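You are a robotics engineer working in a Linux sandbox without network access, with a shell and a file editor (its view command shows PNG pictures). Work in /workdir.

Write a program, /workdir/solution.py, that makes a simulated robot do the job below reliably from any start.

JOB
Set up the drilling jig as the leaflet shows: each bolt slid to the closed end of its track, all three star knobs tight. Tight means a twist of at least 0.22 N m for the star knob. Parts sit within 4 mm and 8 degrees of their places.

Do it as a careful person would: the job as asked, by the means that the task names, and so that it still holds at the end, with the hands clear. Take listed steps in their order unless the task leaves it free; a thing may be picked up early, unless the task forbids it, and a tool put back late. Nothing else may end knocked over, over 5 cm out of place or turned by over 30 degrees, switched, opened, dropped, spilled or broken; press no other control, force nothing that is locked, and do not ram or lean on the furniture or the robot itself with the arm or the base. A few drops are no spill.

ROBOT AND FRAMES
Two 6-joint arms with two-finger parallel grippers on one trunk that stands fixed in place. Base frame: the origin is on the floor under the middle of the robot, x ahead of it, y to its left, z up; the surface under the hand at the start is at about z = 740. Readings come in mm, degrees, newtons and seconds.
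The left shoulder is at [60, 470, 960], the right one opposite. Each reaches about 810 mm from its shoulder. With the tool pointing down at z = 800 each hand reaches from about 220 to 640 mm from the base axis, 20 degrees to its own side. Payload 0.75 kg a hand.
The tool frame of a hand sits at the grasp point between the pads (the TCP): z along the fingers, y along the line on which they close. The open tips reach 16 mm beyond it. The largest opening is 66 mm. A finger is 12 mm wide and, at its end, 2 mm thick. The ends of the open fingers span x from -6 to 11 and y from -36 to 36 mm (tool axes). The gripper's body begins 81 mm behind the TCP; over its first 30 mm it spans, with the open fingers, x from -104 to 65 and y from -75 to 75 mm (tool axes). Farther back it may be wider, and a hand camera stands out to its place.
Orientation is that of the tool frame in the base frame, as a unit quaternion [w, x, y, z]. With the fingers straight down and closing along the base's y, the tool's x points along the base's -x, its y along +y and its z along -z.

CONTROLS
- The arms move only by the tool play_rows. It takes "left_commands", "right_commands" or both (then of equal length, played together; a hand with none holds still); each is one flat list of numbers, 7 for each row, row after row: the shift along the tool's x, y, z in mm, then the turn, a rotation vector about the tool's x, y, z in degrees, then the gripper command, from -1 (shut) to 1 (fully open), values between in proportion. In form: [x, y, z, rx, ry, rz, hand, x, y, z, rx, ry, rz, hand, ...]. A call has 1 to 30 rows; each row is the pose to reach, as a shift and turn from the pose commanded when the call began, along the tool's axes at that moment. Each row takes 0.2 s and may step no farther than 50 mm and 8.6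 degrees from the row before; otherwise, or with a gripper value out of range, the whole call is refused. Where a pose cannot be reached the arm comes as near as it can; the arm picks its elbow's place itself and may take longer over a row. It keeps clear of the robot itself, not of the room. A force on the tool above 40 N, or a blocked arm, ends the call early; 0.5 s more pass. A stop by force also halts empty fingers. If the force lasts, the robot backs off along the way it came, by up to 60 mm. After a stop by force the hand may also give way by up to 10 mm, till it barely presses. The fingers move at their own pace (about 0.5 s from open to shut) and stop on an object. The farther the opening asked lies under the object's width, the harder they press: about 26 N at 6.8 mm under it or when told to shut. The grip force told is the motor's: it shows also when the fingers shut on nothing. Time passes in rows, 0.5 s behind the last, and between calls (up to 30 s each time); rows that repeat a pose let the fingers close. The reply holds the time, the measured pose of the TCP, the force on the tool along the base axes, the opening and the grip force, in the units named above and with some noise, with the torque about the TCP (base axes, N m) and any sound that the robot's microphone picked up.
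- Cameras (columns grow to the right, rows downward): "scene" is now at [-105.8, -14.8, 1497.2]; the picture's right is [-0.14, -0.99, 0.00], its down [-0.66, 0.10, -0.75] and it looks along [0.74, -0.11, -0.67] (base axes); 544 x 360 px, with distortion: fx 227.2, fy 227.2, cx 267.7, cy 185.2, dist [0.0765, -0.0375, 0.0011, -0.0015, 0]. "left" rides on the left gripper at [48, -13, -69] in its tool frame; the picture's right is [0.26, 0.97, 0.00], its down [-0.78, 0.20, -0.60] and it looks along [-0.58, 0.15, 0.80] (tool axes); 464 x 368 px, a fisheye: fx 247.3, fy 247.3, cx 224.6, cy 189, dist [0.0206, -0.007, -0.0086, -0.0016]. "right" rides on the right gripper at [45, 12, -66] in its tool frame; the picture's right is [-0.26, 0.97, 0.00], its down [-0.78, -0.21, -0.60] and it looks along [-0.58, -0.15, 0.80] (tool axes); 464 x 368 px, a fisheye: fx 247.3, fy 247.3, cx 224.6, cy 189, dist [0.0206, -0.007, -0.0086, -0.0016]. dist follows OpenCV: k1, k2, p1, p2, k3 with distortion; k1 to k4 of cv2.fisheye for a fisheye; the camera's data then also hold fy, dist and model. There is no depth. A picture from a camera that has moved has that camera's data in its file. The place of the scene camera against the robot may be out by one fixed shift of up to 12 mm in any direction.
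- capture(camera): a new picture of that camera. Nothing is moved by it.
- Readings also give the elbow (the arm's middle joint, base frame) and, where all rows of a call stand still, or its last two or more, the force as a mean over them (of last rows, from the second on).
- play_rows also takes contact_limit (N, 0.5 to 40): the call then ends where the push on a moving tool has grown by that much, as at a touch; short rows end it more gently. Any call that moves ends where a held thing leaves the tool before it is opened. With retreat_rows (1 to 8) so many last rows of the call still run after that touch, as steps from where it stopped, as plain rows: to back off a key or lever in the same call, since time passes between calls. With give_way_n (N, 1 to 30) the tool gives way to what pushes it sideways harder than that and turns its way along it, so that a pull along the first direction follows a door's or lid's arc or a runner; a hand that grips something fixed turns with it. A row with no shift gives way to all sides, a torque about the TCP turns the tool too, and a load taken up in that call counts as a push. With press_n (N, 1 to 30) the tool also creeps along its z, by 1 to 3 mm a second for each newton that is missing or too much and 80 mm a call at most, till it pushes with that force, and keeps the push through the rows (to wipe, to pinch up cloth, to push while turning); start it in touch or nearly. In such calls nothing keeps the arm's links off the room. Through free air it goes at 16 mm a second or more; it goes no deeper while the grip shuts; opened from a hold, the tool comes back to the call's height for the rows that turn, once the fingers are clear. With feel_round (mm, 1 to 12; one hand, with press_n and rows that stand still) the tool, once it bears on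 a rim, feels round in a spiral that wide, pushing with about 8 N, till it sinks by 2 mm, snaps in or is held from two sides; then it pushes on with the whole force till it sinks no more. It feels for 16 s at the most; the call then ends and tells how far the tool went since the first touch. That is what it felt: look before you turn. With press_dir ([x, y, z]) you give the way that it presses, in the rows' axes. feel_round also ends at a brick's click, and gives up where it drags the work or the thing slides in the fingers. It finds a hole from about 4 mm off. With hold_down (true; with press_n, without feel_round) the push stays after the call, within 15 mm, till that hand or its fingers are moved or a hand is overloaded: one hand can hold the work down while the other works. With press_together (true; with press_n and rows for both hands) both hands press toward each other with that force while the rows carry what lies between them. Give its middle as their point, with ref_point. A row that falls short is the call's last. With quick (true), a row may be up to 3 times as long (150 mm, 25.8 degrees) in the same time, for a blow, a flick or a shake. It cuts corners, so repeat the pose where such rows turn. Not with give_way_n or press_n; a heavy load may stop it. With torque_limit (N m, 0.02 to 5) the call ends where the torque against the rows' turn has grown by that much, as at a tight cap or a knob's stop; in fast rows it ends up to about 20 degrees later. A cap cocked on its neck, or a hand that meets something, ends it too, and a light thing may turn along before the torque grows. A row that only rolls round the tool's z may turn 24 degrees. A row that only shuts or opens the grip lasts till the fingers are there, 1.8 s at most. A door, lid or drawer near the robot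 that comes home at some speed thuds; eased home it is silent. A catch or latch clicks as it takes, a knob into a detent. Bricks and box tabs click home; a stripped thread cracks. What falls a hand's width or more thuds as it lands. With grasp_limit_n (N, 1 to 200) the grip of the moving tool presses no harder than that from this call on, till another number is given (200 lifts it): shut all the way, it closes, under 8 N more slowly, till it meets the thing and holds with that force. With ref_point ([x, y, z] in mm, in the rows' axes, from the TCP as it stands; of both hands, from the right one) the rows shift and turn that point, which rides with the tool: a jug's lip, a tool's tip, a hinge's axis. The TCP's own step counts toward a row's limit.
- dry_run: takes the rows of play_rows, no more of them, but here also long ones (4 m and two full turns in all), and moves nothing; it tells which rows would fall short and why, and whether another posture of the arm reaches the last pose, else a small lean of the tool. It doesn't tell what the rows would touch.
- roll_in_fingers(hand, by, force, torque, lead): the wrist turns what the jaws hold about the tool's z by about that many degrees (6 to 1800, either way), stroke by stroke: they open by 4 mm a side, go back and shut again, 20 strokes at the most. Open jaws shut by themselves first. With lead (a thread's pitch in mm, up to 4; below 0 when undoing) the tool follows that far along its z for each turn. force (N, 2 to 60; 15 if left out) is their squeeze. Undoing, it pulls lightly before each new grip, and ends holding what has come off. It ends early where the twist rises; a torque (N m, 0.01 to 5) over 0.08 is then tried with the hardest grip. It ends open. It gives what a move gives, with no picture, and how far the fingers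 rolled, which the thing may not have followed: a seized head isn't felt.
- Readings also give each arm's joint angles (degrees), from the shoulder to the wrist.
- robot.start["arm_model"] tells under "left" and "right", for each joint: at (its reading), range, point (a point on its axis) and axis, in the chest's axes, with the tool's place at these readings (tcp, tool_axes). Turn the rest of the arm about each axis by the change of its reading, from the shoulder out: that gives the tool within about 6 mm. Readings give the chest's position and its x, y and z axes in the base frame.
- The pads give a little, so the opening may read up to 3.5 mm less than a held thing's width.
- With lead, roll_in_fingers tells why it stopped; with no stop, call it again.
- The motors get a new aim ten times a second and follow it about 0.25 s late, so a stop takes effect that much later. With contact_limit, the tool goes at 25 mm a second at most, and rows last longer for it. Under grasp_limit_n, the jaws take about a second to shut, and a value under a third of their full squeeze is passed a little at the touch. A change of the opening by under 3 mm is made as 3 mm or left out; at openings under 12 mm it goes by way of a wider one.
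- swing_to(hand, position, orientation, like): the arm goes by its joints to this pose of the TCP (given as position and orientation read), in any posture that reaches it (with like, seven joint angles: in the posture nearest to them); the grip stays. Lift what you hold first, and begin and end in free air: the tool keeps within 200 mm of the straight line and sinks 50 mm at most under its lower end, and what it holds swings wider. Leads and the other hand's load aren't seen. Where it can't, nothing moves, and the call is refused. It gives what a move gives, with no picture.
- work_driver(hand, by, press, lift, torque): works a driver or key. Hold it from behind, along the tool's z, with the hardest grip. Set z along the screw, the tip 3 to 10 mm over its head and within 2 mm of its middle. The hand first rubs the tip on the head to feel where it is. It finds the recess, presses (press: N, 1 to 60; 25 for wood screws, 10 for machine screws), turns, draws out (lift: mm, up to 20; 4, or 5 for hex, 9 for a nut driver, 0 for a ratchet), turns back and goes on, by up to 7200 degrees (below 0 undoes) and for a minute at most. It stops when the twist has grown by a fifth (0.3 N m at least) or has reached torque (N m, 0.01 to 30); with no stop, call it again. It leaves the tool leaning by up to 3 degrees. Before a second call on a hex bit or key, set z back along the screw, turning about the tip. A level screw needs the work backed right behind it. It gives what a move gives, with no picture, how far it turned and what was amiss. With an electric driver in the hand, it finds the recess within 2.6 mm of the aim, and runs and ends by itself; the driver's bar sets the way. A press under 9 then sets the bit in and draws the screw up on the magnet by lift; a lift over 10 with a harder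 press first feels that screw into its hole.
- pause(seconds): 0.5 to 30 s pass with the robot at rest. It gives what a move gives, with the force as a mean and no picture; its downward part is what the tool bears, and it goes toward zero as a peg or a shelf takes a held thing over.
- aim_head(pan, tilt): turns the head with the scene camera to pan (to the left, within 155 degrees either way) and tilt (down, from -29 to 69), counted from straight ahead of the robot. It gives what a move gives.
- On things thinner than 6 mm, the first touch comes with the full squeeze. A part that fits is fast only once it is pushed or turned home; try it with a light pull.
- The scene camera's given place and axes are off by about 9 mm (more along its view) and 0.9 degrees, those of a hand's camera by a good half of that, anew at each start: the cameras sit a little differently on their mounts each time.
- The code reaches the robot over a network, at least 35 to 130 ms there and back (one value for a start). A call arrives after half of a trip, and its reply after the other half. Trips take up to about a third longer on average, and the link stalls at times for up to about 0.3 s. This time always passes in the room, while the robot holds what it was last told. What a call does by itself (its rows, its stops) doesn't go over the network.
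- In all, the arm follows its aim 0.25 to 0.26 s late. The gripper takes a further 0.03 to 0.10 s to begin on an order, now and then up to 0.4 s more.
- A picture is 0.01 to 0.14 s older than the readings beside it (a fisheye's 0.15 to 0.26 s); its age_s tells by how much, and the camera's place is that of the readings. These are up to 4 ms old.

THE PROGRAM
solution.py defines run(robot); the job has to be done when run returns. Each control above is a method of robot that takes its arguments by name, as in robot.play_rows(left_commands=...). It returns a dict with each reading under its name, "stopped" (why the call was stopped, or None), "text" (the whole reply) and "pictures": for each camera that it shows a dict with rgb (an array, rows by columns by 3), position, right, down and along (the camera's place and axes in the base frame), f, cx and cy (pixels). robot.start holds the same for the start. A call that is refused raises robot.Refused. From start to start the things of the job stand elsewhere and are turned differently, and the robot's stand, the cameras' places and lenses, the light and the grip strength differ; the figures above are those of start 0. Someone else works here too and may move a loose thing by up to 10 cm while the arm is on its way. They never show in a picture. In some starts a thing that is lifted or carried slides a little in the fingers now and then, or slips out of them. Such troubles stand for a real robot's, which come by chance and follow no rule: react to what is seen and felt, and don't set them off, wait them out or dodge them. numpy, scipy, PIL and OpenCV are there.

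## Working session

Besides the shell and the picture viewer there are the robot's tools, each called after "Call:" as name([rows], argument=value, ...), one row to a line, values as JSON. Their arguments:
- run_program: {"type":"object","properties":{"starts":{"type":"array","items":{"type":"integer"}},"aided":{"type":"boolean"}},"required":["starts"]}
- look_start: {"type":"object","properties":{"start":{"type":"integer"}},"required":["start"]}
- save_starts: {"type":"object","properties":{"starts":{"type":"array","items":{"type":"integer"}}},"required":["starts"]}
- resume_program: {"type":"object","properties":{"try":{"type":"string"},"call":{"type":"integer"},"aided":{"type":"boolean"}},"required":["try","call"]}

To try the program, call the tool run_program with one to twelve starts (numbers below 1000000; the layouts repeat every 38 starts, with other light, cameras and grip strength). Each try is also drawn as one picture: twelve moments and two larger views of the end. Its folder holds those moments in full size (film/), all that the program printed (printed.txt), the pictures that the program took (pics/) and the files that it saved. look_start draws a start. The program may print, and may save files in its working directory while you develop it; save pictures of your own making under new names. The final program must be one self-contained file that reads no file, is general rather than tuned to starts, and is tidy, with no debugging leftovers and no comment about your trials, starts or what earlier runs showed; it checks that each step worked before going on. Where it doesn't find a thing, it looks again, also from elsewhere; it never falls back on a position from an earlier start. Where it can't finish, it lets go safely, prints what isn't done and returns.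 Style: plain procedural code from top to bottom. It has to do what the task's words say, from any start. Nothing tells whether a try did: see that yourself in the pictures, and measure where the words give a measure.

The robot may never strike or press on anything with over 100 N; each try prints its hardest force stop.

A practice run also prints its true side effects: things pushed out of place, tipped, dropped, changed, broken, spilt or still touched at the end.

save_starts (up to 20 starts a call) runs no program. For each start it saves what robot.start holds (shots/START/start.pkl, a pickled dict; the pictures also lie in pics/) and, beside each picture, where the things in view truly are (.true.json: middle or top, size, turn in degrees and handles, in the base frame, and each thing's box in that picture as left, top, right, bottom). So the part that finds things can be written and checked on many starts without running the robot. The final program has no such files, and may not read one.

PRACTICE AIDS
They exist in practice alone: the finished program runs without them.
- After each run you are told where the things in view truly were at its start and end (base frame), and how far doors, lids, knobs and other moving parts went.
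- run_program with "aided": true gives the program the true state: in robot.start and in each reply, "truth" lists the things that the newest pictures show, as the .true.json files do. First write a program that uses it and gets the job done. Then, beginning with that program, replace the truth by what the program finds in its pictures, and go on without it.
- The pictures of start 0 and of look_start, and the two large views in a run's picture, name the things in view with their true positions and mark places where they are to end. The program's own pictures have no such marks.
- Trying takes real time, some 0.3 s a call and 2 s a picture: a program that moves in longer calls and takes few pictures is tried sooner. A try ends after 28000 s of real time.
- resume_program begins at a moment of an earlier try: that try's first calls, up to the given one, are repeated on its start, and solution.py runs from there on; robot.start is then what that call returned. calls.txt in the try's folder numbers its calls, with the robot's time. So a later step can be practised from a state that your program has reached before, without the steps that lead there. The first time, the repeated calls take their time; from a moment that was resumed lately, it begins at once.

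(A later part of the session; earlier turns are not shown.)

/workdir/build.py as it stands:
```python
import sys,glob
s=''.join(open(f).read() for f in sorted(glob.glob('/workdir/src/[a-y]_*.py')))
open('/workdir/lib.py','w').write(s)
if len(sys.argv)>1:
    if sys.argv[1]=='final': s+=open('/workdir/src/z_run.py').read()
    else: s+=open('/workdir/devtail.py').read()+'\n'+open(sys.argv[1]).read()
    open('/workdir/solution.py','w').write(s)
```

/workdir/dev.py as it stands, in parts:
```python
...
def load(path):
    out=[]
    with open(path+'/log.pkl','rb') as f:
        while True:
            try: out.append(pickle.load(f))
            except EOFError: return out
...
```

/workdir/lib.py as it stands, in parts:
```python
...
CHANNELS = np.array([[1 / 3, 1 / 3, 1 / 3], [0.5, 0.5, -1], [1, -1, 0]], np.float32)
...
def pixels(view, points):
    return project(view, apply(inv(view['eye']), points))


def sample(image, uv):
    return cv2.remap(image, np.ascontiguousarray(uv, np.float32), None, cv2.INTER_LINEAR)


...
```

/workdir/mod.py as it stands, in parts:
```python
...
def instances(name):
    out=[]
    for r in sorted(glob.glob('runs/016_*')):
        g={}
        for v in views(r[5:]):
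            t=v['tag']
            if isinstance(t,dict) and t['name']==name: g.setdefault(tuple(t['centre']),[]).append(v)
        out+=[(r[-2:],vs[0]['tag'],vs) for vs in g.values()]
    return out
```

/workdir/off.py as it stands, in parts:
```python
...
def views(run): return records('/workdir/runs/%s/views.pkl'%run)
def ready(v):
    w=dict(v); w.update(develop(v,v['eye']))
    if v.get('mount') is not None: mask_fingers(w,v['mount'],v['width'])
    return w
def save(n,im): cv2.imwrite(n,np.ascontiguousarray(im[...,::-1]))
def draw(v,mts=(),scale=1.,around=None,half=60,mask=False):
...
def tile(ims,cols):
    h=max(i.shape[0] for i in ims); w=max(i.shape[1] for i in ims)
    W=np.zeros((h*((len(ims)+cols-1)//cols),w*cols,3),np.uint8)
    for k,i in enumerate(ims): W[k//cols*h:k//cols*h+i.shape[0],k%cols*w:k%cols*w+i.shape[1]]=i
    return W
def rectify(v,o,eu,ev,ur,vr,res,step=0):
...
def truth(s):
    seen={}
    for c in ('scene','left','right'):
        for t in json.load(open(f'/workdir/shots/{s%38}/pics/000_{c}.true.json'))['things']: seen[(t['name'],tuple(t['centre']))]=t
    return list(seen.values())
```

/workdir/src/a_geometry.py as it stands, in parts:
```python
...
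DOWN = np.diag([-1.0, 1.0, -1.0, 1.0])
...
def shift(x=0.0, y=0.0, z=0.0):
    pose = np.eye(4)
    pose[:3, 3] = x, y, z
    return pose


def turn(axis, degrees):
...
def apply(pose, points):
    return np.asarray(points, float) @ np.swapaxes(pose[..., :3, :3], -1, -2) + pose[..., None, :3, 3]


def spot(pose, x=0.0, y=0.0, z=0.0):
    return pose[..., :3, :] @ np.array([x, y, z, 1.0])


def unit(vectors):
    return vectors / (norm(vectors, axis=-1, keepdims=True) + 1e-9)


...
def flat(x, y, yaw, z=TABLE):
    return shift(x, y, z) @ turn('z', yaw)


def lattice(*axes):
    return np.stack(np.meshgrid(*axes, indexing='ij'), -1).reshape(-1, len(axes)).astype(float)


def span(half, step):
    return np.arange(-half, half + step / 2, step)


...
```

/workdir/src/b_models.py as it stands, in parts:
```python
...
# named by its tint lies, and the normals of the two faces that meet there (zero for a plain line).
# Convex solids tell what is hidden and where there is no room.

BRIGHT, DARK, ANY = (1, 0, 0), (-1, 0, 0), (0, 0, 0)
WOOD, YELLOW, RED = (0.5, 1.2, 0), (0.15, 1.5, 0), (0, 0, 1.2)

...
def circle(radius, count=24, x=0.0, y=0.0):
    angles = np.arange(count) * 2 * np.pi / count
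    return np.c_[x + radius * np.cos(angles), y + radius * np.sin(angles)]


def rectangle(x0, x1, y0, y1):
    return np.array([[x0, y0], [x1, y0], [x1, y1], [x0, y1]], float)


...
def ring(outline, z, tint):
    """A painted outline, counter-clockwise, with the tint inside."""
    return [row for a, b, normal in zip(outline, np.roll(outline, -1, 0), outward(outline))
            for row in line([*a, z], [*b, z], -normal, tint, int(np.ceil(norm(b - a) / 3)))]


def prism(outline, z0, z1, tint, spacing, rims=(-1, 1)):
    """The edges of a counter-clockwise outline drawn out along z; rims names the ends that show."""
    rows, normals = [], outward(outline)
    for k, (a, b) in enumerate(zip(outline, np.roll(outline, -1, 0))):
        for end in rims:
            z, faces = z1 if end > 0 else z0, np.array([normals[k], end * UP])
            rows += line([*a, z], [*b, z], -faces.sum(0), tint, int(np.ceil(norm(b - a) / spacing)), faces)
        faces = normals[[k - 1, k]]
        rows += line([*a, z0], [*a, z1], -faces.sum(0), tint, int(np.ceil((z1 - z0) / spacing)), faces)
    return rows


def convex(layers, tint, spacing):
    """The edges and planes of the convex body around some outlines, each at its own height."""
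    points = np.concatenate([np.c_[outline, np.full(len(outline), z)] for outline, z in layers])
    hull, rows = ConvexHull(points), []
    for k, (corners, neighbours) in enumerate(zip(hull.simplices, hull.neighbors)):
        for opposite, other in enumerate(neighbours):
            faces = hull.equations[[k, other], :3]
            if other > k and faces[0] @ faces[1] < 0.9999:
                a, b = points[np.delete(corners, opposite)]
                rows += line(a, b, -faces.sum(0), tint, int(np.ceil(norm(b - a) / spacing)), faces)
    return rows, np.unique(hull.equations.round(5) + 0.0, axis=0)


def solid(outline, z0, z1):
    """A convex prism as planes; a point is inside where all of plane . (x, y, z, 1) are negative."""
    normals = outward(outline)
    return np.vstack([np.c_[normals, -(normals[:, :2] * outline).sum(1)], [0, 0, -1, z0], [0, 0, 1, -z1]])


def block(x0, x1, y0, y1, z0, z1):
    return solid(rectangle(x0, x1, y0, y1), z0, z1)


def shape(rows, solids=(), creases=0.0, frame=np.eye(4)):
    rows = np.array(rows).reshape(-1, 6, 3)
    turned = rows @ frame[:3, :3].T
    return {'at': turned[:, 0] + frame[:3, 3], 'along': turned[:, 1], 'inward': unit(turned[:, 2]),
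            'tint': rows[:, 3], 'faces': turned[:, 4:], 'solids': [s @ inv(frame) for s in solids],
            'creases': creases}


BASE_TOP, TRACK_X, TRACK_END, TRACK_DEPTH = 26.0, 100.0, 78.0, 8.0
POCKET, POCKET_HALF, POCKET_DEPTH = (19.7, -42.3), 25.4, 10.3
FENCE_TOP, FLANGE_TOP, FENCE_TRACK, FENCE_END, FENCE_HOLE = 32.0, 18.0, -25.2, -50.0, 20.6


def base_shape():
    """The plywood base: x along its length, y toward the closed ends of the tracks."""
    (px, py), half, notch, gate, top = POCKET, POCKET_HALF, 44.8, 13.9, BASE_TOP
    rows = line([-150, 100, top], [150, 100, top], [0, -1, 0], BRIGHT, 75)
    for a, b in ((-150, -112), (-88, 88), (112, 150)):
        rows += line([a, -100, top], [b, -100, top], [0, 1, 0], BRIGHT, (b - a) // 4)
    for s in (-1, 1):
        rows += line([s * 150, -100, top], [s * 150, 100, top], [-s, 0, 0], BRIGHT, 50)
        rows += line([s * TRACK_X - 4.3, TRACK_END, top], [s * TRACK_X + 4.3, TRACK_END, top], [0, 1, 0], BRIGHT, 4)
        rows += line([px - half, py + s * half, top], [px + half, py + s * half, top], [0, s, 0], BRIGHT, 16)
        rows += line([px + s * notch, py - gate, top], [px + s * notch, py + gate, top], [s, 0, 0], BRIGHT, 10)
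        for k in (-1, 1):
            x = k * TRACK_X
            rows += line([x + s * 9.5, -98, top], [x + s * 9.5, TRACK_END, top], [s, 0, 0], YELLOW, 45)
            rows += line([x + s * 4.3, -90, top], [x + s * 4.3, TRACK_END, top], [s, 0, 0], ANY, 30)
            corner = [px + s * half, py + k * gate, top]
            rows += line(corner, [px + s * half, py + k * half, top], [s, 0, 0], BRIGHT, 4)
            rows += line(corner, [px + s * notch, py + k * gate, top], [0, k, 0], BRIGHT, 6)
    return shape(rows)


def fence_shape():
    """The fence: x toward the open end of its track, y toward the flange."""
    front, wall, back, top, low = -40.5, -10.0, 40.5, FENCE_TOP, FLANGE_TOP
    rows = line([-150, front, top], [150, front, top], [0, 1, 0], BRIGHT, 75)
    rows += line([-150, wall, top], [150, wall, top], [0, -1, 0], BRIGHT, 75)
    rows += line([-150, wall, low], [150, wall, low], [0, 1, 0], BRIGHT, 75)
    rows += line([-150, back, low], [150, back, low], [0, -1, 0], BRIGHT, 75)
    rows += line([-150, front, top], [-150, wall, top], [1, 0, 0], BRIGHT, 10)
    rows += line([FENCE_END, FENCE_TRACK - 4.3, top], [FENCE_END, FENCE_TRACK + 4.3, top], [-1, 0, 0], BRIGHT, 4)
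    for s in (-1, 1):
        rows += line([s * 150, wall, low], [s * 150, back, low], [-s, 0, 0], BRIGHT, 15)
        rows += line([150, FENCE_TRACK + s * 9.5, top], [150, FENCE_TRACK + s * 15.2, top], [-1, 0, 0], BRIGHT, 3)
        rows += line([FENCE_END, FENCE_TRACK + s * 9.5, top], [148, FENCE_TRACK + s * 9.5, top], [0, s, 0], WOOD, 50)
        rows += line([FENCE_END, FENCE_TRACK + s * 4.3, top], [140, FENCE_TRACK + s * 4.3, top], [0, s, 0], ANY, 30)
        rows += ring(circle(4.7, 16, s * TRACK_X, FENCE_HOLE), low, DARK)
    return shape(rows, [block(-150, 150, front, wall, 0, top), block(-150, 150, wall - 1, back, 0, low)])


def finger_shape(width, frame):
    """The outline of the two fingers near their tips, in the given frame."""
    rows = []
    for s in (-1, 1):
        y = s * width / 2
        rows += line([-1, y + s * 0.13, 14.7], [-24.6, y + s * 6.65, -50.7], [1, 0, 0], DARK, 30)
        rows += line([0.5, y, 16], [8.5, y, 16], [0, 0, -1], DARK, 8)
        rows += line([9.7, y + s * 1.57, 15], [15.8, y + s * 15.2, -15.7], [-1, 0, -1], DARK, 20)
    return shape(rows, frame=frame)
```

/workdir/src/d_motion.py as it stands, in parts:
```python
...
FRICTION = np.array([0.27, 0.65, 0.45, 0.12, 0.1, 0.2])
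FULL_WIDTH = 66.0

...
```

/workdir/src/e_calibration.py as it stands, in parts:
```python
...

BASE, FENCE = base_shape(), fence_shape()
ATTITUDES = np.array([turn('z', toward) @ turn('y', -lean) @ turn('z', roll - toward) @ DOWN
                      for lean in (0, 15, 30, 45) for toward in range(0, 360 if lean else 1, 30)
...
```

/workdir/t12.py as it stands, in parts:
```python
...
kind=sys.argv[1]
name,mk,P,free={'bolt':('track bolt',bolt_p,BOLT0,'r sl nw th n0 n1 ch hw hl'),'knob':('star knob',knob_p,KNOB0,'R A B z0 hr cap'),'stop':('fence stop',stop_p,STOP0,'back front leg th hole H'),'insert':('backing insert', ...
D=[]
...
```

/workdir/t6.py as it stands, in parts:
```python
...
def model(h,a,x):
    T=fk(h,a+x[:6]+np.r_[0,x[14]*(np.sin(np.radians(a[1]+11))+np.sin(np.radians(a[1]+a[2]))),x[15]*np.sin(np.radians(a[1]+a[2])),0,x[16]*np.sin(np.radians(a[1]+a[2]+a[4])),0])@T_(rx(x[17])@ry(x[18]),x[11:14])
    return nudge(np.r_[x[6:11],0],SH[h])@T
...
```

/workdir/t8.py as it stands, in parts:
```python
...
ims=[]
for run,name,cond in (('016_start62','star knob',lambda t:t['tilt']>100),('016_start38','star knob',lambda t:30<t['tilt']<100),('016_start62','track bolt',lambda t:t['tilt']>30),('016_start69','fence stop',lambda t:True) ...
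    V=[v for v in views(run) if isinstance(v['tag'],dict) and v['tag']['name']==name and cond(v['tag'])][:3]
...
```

View /workdir/tmp/a.png

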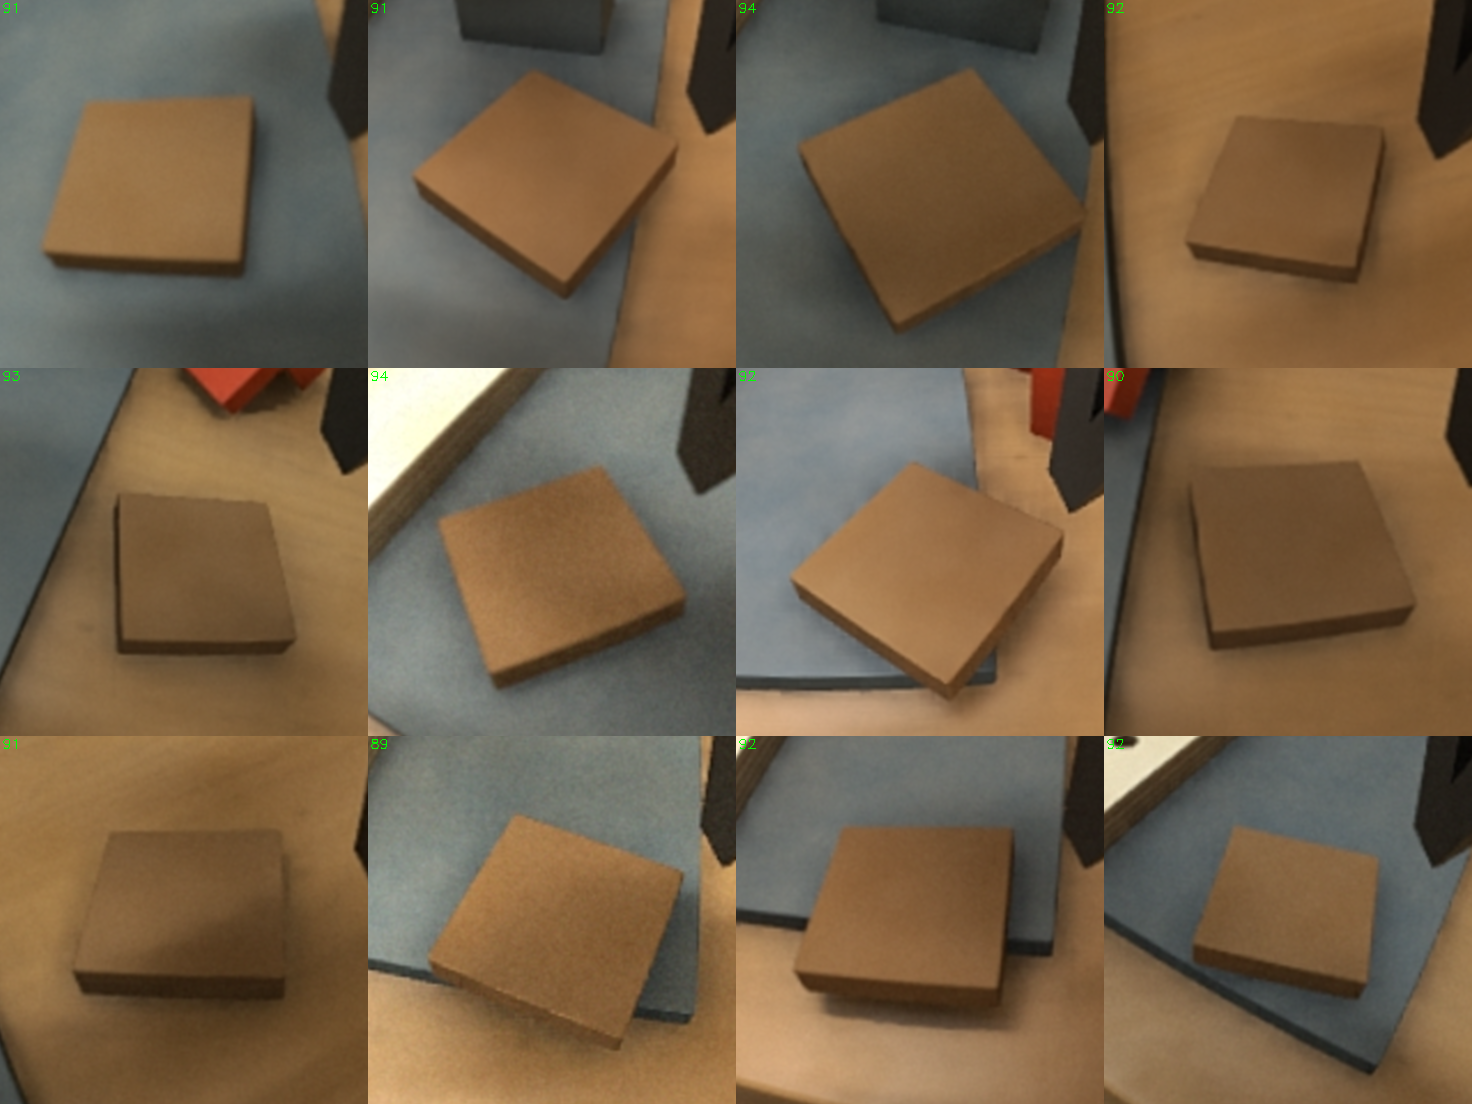

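```bash
cd /workdir && python - <<'E'
from off import *
R={}
for s in range(38):
    for t in truth(s):
        if t['name'] in ('knob board','fence board','leaflet'): R.setdefault(t['name'],[]).append((*map(int,t['centre'][:2]),int(t['yaw'])))
for k,v in R.items(): print(k,sorted(set(v)))
ims=[]
for r in ('016_start38','016_start52','016_start64'):
    t=[t for t in pickle.load(open('runs/%s/things.pkl'%r,'rb')) if t['name']=='fence board'][0]
    F=flat(*t['centre'][:2],t['yaw'])
    vs=[v for v in views(r) if v['tag']=='survey' and v['side']=='right']
    for v in (vs[3],vs[4]):
        ims.append(rectify(v,spot(F,z=43),F[:3,0],F[:3,1],(-120,120),(-170,170),.7,20))
save('tmp/a.png',tile(ims,3))
E
```

```text
knob board [(465, 360, -90), (465, 410, -90), (467, 406, -88), (515, 210, -90), (515, 260, -90), (515, 310, -90), (515, 360, -90), (515, 378, -85), (518, 302, -85), (521, 212, -94), (521, 358, -89), (523, 359, -89), (524, 203, -91), (565, 260, -90), (565, 310, -90), (565, 311, -91), (567, 249, -91)]
fence board [(450, -220, -90), (450, -170, -90), (482, -370, -94), (488, -370, -84), (490, -220, -91), (491, -371, -92), (500, -370, -90), (500, -320, -90), (500, -270, -90), (500, -220, -90), (501, -370, -94), (503, -375, -92), (510, -271, -92), (514, -269, -99), (543, -269, -90), (550, -320, -90), (550, -270, -90)]
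leaflet [(809, -82, -92)]
```

View /workdir/tmp/a.png

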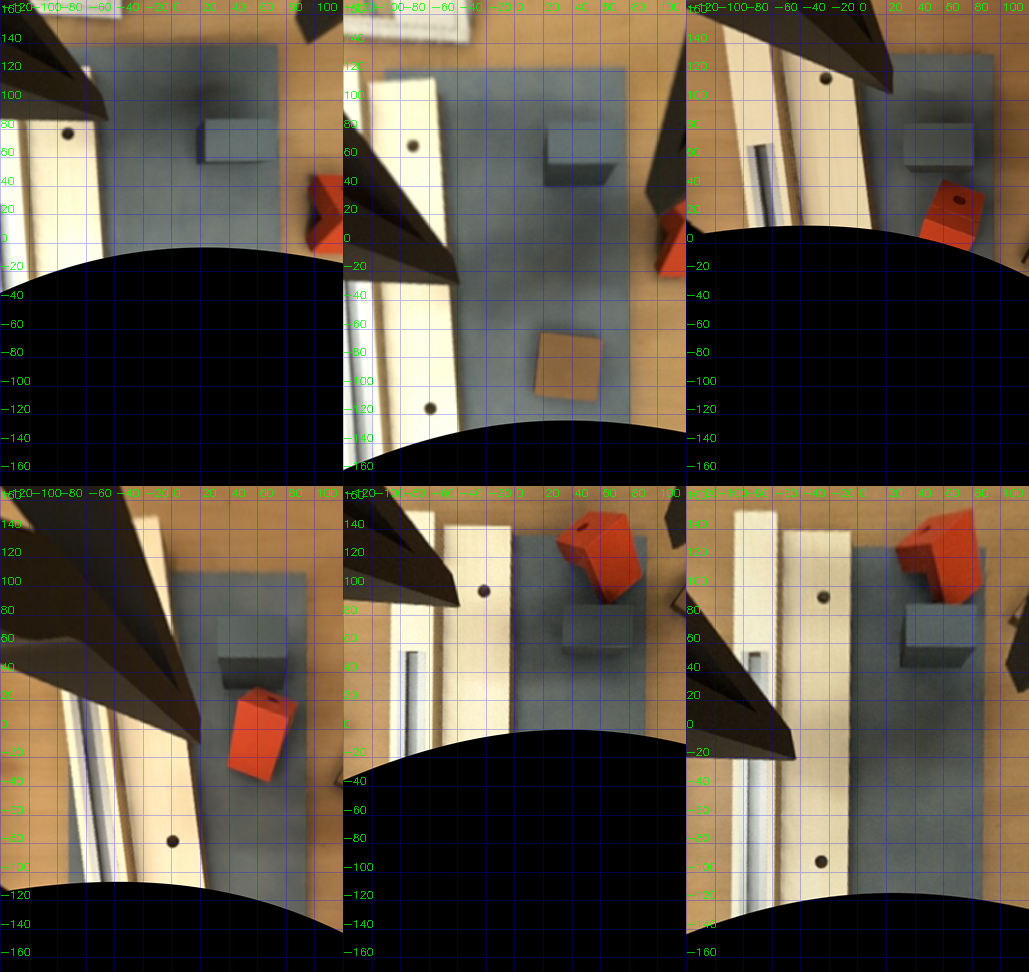

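```bash
cd /workdir && python - <<'E'
s=open('src/b_models.py').read()
s=s.replace("WOOD, YELLOW, RED = (0.5, 1.2, 0), (0.15, 1.5, 0), (0, 0, 1.2)","WOOD, YELLOW, SLATE, RED = (0.5, 1.2, 0), (0.15, 1.5, 0), (-0.4, -1, 0), (0, 0, 1.2)")
s=s.replace('''def convex(layers, tint, spacing):
    """The edges and planes of the convex body around some outlines, each at its own height."""
    points = np.concatenate([np.c_[outline, np.full(len(outline), z)] for outline, z in layers])
    hull, rows''','''def stack(outline, *heights):
    return np.concatenate([np.c_[outline, np.full(len(outline), z)] for z in heights])


def box(x0, x1, y0, y1, z0, z1):
    return stack(rectangle(x0, x1, y0, y1), z0, z1)


def convex(points, tint, spacing):
    """The edges of the convex body around some points."""
    hull, rows''')
s=s.replace("    return rows, np.unique(hull.equations.round(5) + 0.0, axis=0)\n","    return rows\n")
a=s.index('def solid(outline'); b=s.index('BASE_TOP, TRACK_X')
s=s[:a]+'''def shape(rows, bodies=(), creases=0.0, frame=np.eye(4)):
    rows = np.array(rows).reshape(-1, 6, 3)
    turned, bodies = rows @ frame[:3, :3].T, [apply(frame, body) for body in bodies]
    return {'at': turned[:, 0] + frame[:3, 3], 'along': turned[:, 1], 'inward': unit(turned[:, 2]),
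            'tint': rows[:, 3], 'faces': turned[:, 4:], 'creases': creases, 'bodies': bodies,
            'solids': [np.unique(ConvexHull(body).equations.round(5) + 0.0, axis=0) for body in bodies]}


'''+s[b:]
s=s.replace("[block(-150, 150, front, wall, 0, top), block(-150, 150, wall - 1, back, 0, low)]","[box(-150, 150, wall - 1, back, 0, low), box(-150, 150, front, wall, 0, top)]")
s=s.replace("    return shape(rows)\n","    return shape(rows, [box(-150, 150, -100, 100, 0, top)])\n")
s=s.replace("# Convex solids tell what is hidden and where there is no room.","# Convex bodies tell what is hidden and where there is no room.")
s=s.replace("-25.2, -50.0, 20.6\n","-25.2, -50.0, 20.6\nBOLT_LENGTH, KNOB_HEIGHT, STOP_PLATE, INSERT_THICK, BOARD_TOP = 40.0, 37.0, 18.0, 10.3, 9.0\n")
s=s.replace('''def finger_shape(''','''def bolt_shape():
    """A bolt that stands on its head, which is longest along y."""
    head = np.r_[box(-6, 6, -7, 7, 0, 4.6), box(-3.5, 3.5, -11, 11, 0.6, 3.6)]
    shank = np.r_[stack(circle(4, 16), 3.6, BOLT_LENGTH - 1.2), stack(circle(2.8, 16), BOLT_LENGTH)]
    return shape(convex(head, ANY, 1.5) + convex(shank, ANY, 1.5), [head, shank], 0.3)


def knob_shape():
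    """A star knob on its hub, with a lobe along x."""
    star = circle(1, 60) * (17.15 + 2.7 * np.cos(np.arange(60) * np.pi / 5))[:, None]
    hub, neck = circle(9.8, 20), 22.2
    rows = prism(star, neck, KNOB_HEIGHT, DARK, 2.5) + prism(hub, 0, neck, DARK, 2.5, (-1,))
    rows += ring(circle(7.3), KNOB_HEIGHT, BRIGHT)
    lobes = [star[np.r_[k - 3:k + 4, k - 33:k - 26]] for k in (0, 10, 20)]
    bodies = [stack(outline, neck, KNOB_HEIGHT) for outline in lobes + [star[5::10]]]
    return shape(rows, [stack(hub, 0, neck + 1)] + bodies, 0.15)


def stop_shape():
    """The stop, from the middle of its hole's lower end; its leg hangs down on the -y side."""
    profile = np.array([[16, 0], [16, STOP_PLATE], [-29.3, STOP_PLATE], [-29.3, -30], [-15.4, -30], [-15.4, 0]])
    frame = turn('z', 90) @ turn('x', 90)
    rows = prism(profile, -18, 18, RED, 2.5)
    for z in (0, STOP_PLATE):
        rows += [np.r_[np.reshape(row[:9], (3, 3)).dot(frame[:3, :3]).ravel(), row[9:]] for row in ring(circle(4.6, 16), z, DARK)]
    return shape(rows, [box(-29.3, 16, 0, STOP_PLATE, -18, 18), box(-29.3, -15.4, -30, STOP_PLATE, -18, 18)], 0.3, frame)


def insert_shape():
    body = box(-25, 25, -25, 25, 0, INSERT_THICK)
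    return shape(convex(body, ANY, 2.5), [body], 0.6)


def board_shape(half_x, half_y, *blocks):
    body = box(-half_x, half_x, -half_y, half_y, 0, BOARD_TOP)
    return shape(convex(body, SLATE, 5), [body, *blocks])


def finger_shape(''')
open('src/b_models.py','w').write(s)
s=open('src/e_calibration.py').read()
s=s.replace("BASE, FENCE = base_shape(), fence_shape()\n","")
open('src/e_calibration.py','w').write(s)
E
cat > src/b_parts.py <<'E'
# ---------------------------------------------------------------- the parts

FULL_WIDTH, PAD_X, TIP_Z = 66.0, 3.5, 16.0
BASE = base_shape()
BOARDS = {'left': board_shape(70, 110), 'right': board_shape(100, 155, box(26, 78, 52, 86, 0, 43))}


def pinches(point, azimuths, pitches, depth, width, cost=0.0):
    """Grips on a point of a part, which lies between the fingers at that depth along the tool's z."""
    return [(shift(*point) @ turn('z', azimuth) @ turn('y', pitch) @ DOWN @ shift(-PAD_X, 0, -depth), width, cost)
            for azimuth in azimuths for pitch in pitches]


def kind_of(model, symmetry, rests, grips):
    """All about one kind of part. A rest is a way to lie, with the turn after which it looks the same again."""
    corners = np.concatenate(model['bodies'])
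    middle = (corners.min(0) + corners.max(0)) / 2
    lying = [shift(*-spot(way, *middle)[:2], -apply(way, corners)[:, 2].min()) @ way for way, _ in rests]
    poses, widths, costs = map(np.array, zip(*grips))
    return dict(model, corners=corners, middle=middle, rests=[(way, period) for way, (_, period) in zip(lying, rests)],
                twins=np.array([turn('z', angle) for angle in range(0, 360, symmetry)]),
                grips=poses, widths=widths, costs=costs)


AROUND, ENDS, QUARTERS, SIXTHS = (range(0, 360, step) for step in (30, 180, 90, 60))
UPRIGHT = np.eye(4)
KINDS = {
    'insert': kind_of(insert_shape(), 90, [(UPRIGHT, 90)], pinches((0, 0, 6), QUARTERS, span(40, 10), 12, 50)),
    'bolt': kind_of(bolt_shape(), 180, [(UPRIGHT, 180), (turn('y', 93.5), 360), (turn('x', 101), 360)],
                    pinches((0, 0, 29), AROUND, span(45, 15), 8, 8)
                    + pinches((0, 0, 24), QUARTERS, (-65, -55, -48, -42, 42, 48, 55, 65), 13, 8, 0.5)),
    'fence': kind_of(fence_shape(), 360, [(UPRIGHT, 360)], pinches((0, FENCE_TRACK, 26), ENDS, span(30, 10), 10, 30.5)),
    'knob': kind_of(knob_shape(), 60, [(UPRIGHT, 60), (turn('x', 180), 60), (turn('x', 70), 360), (turn('x', 90), 360)],
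                    pinches((0, 0, 29), SIXTHS, (0,), 8, 33)
                    + pinches((0, 0, 29), SIXTHS, (-50, -40, -30, -15, 15, 30, 40, 50), 10, 33, 0.3)
                    + pinches((0, 0, 11), SIXTHS, (-140, -130, -120, 120, 130, 140), 10, 19.6, 0.3)),
    'stop': kind_of(stop_shape(), 360, [(turn('x', -44), 360), (turn('x', 90), 360), (turn('y', 90), 360),
                                        (turn('y', -90), 360), (turn('x', 180), 360)],
                    pinches((0, -16, 8), (90, 270), range(-180, 180, 12), 10, 36)
                    + pinches((0, -6.6, 9), ENDS, range(-180, 180, 15), 10, 45.3, 0.3))}


def centre(part):
    return spot(part['pose'], *KINDS[part['kind']]['middle'])


def resting(kind, step):
    """Every way in which a part can lie at the origin, turned in steps."""
    return np.array([turn('z', yaw) @ way for way, period in KINDS[kind]['rests'] for yaw in range(0, period, step)])


E
sed -i 's/^FULL_WIDTH = 66.0$//' src/d_motion.py && python build.py && python - <<'E'
from off import *
for k,K in KINDS.items(): print(k,len(K['at']),len(K['grips']),K['middle'],len(resting(k,15)))
for r,t,ns,T,Ts in pickle.load(open('tmp/stop.pkl','rb')): print(t['tilt'],T[2,:3].round(2).tolist())
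ims=[]
for r in ('016_start38','016_start52','016_start69'):
    for v in [v for v in views(r) if v['tag']=='survey'][1::3]:
        w=ready(v); med=cv2.medianBlur(v['rgb'],61)
        res=w['tone']-np.log(med.astype(np.float32)+25)@CHANNELS.T
        m=np.minimum(norm(res,axis=2),.4)*w['free']
        ims+=[draw(w,mask=True,scale=.7),cv2.resize(np.repeat((m*600).astype(np.uint8)[::-1,::-1,None],3,2),None,fx=.7,fy=.7)]
save('tmp/a.png',tile(ims,6))
E
```

```text
insert 180 36 [0.  0.  5.2] 6
bolt 644 116 [ 0.  0. 20.] 60
fence 542 14 [ 0.  0. 16.] 24
knob 724 90 [ 0.   0.  18.5] 56
stop 278 108 [-0.  -6.7 -6. ] 120
44 [-0.01, -0.71, 0.7]
44 [0.02, -0.68, 0.73]
44 [-0.01, -0.69, 0.72]
44 [-0.0, -0.68, 0.73]
44 [0.0, -0.69, 0.72]
44 [0.0, -0.74, 0.67]
90 [1.0, -0.01, -0.0]
44 [0.04, -0.69, 0.72]
44 [0.02, -0.7, 0.72]
90 [-0.01, 1.0, -0.02]
90 [1.0, -0.01, -0.01]
56 [-0.02, -0.83, 0.56]
```

View /workdir/tmp/a.png

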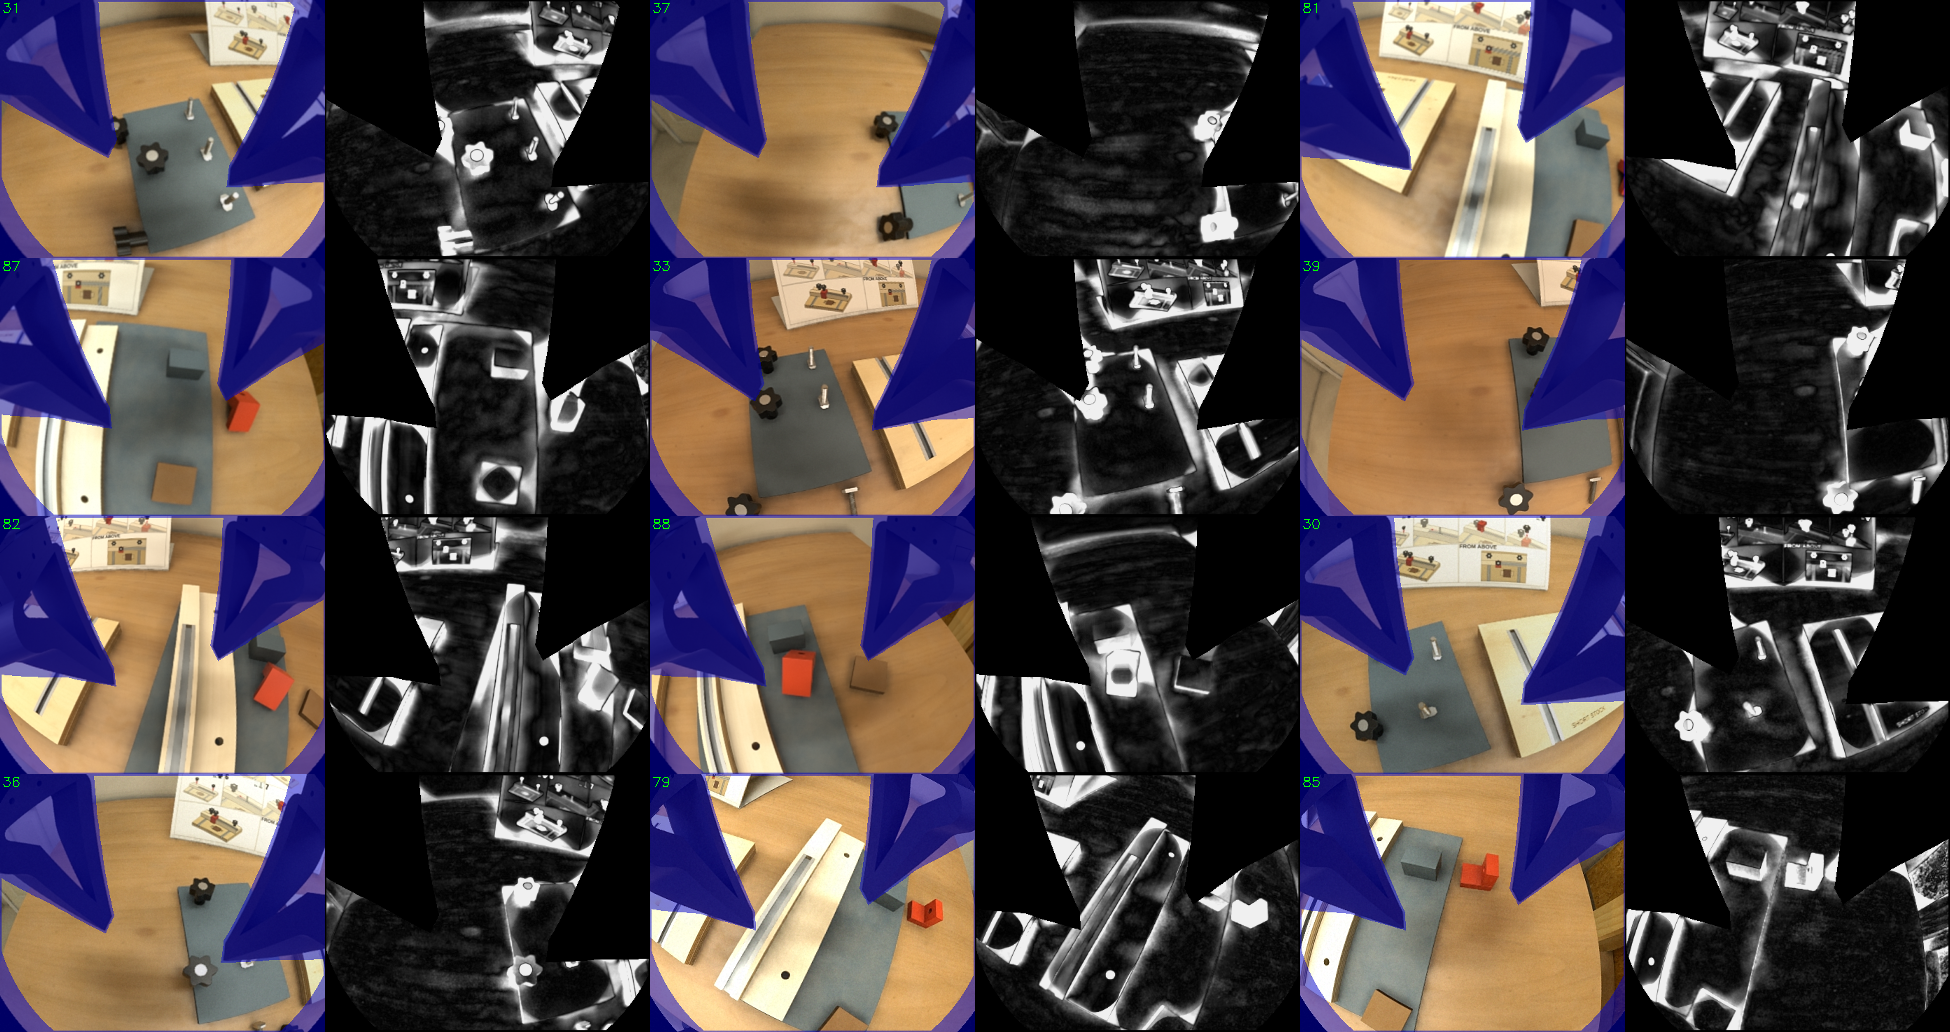

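```bash
cd /workdir && cat > t13.py <<'E'
from off import *
def corners(view):
    du,dv=view['slopes']; size=np.sqrt((du*du+dv*dv).sum(2))
    w=(cv2.erode(view['free'],np.ones((5,5)))*size**2/(size**2+.03**2)/(size**2+1e-9))
    a,b,c=(cv2.GaussianBlur(x.sum(2)*w,(0,0),6) for x in (du*du,du*dv,dv*dv))
    return (a+c)/2-np.sqrt(((a-c)/2)**2+b*b)
ims=[]
for r in sorted(glob.glob('runs/016_*'))[:12]:
    V=[ready(v) for v in views(r[5:]) if v['tag']=='survey']
    G=lattice(np.arange(780,280,-3),np.arange(600,-600,-3),[757]); S=np.zeros(len(G)); W=np.zeros(len(G))
    for v in V:
        uv=pixels(v,G).reshape(167,400,2); d=norm(G-spot(v['eye']),axis=1)
        w=sample(cv2.erode(v['free'],np.ones((21,21))),uv).ravel()*(200/d)**6
        S+=w*sample(corners(v),uv).ravel(); W+=w
    M=(S/(W+.02)).reshape(167,400)
    im=np.repeat(np.clip(M*1200,0,255).astype(np.uint8)[...,None],3,2); im[...,2][W.reshape(167,400)<.05]=120
    im=cv2.resize(im,None,fx=1.5,fy=1.5)
    for t in pickle.load(open(r+'/things.pkl','rb')):
        col={'track bolt':(255,255,0),'star knob':(0,255,0),'fence stop':(255,0,0),'backing insert':(255,0,255)}.get(t['name'])
        if col: cv2.circle(im,(int((600-t['centre'][1])/2),int((780-t['centre'][0])/2)),17,col,1)
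    ims.append(im)
save('tmp/a.png',tile(ims,3))
E
python t13.py
```

```text
(no output)
```

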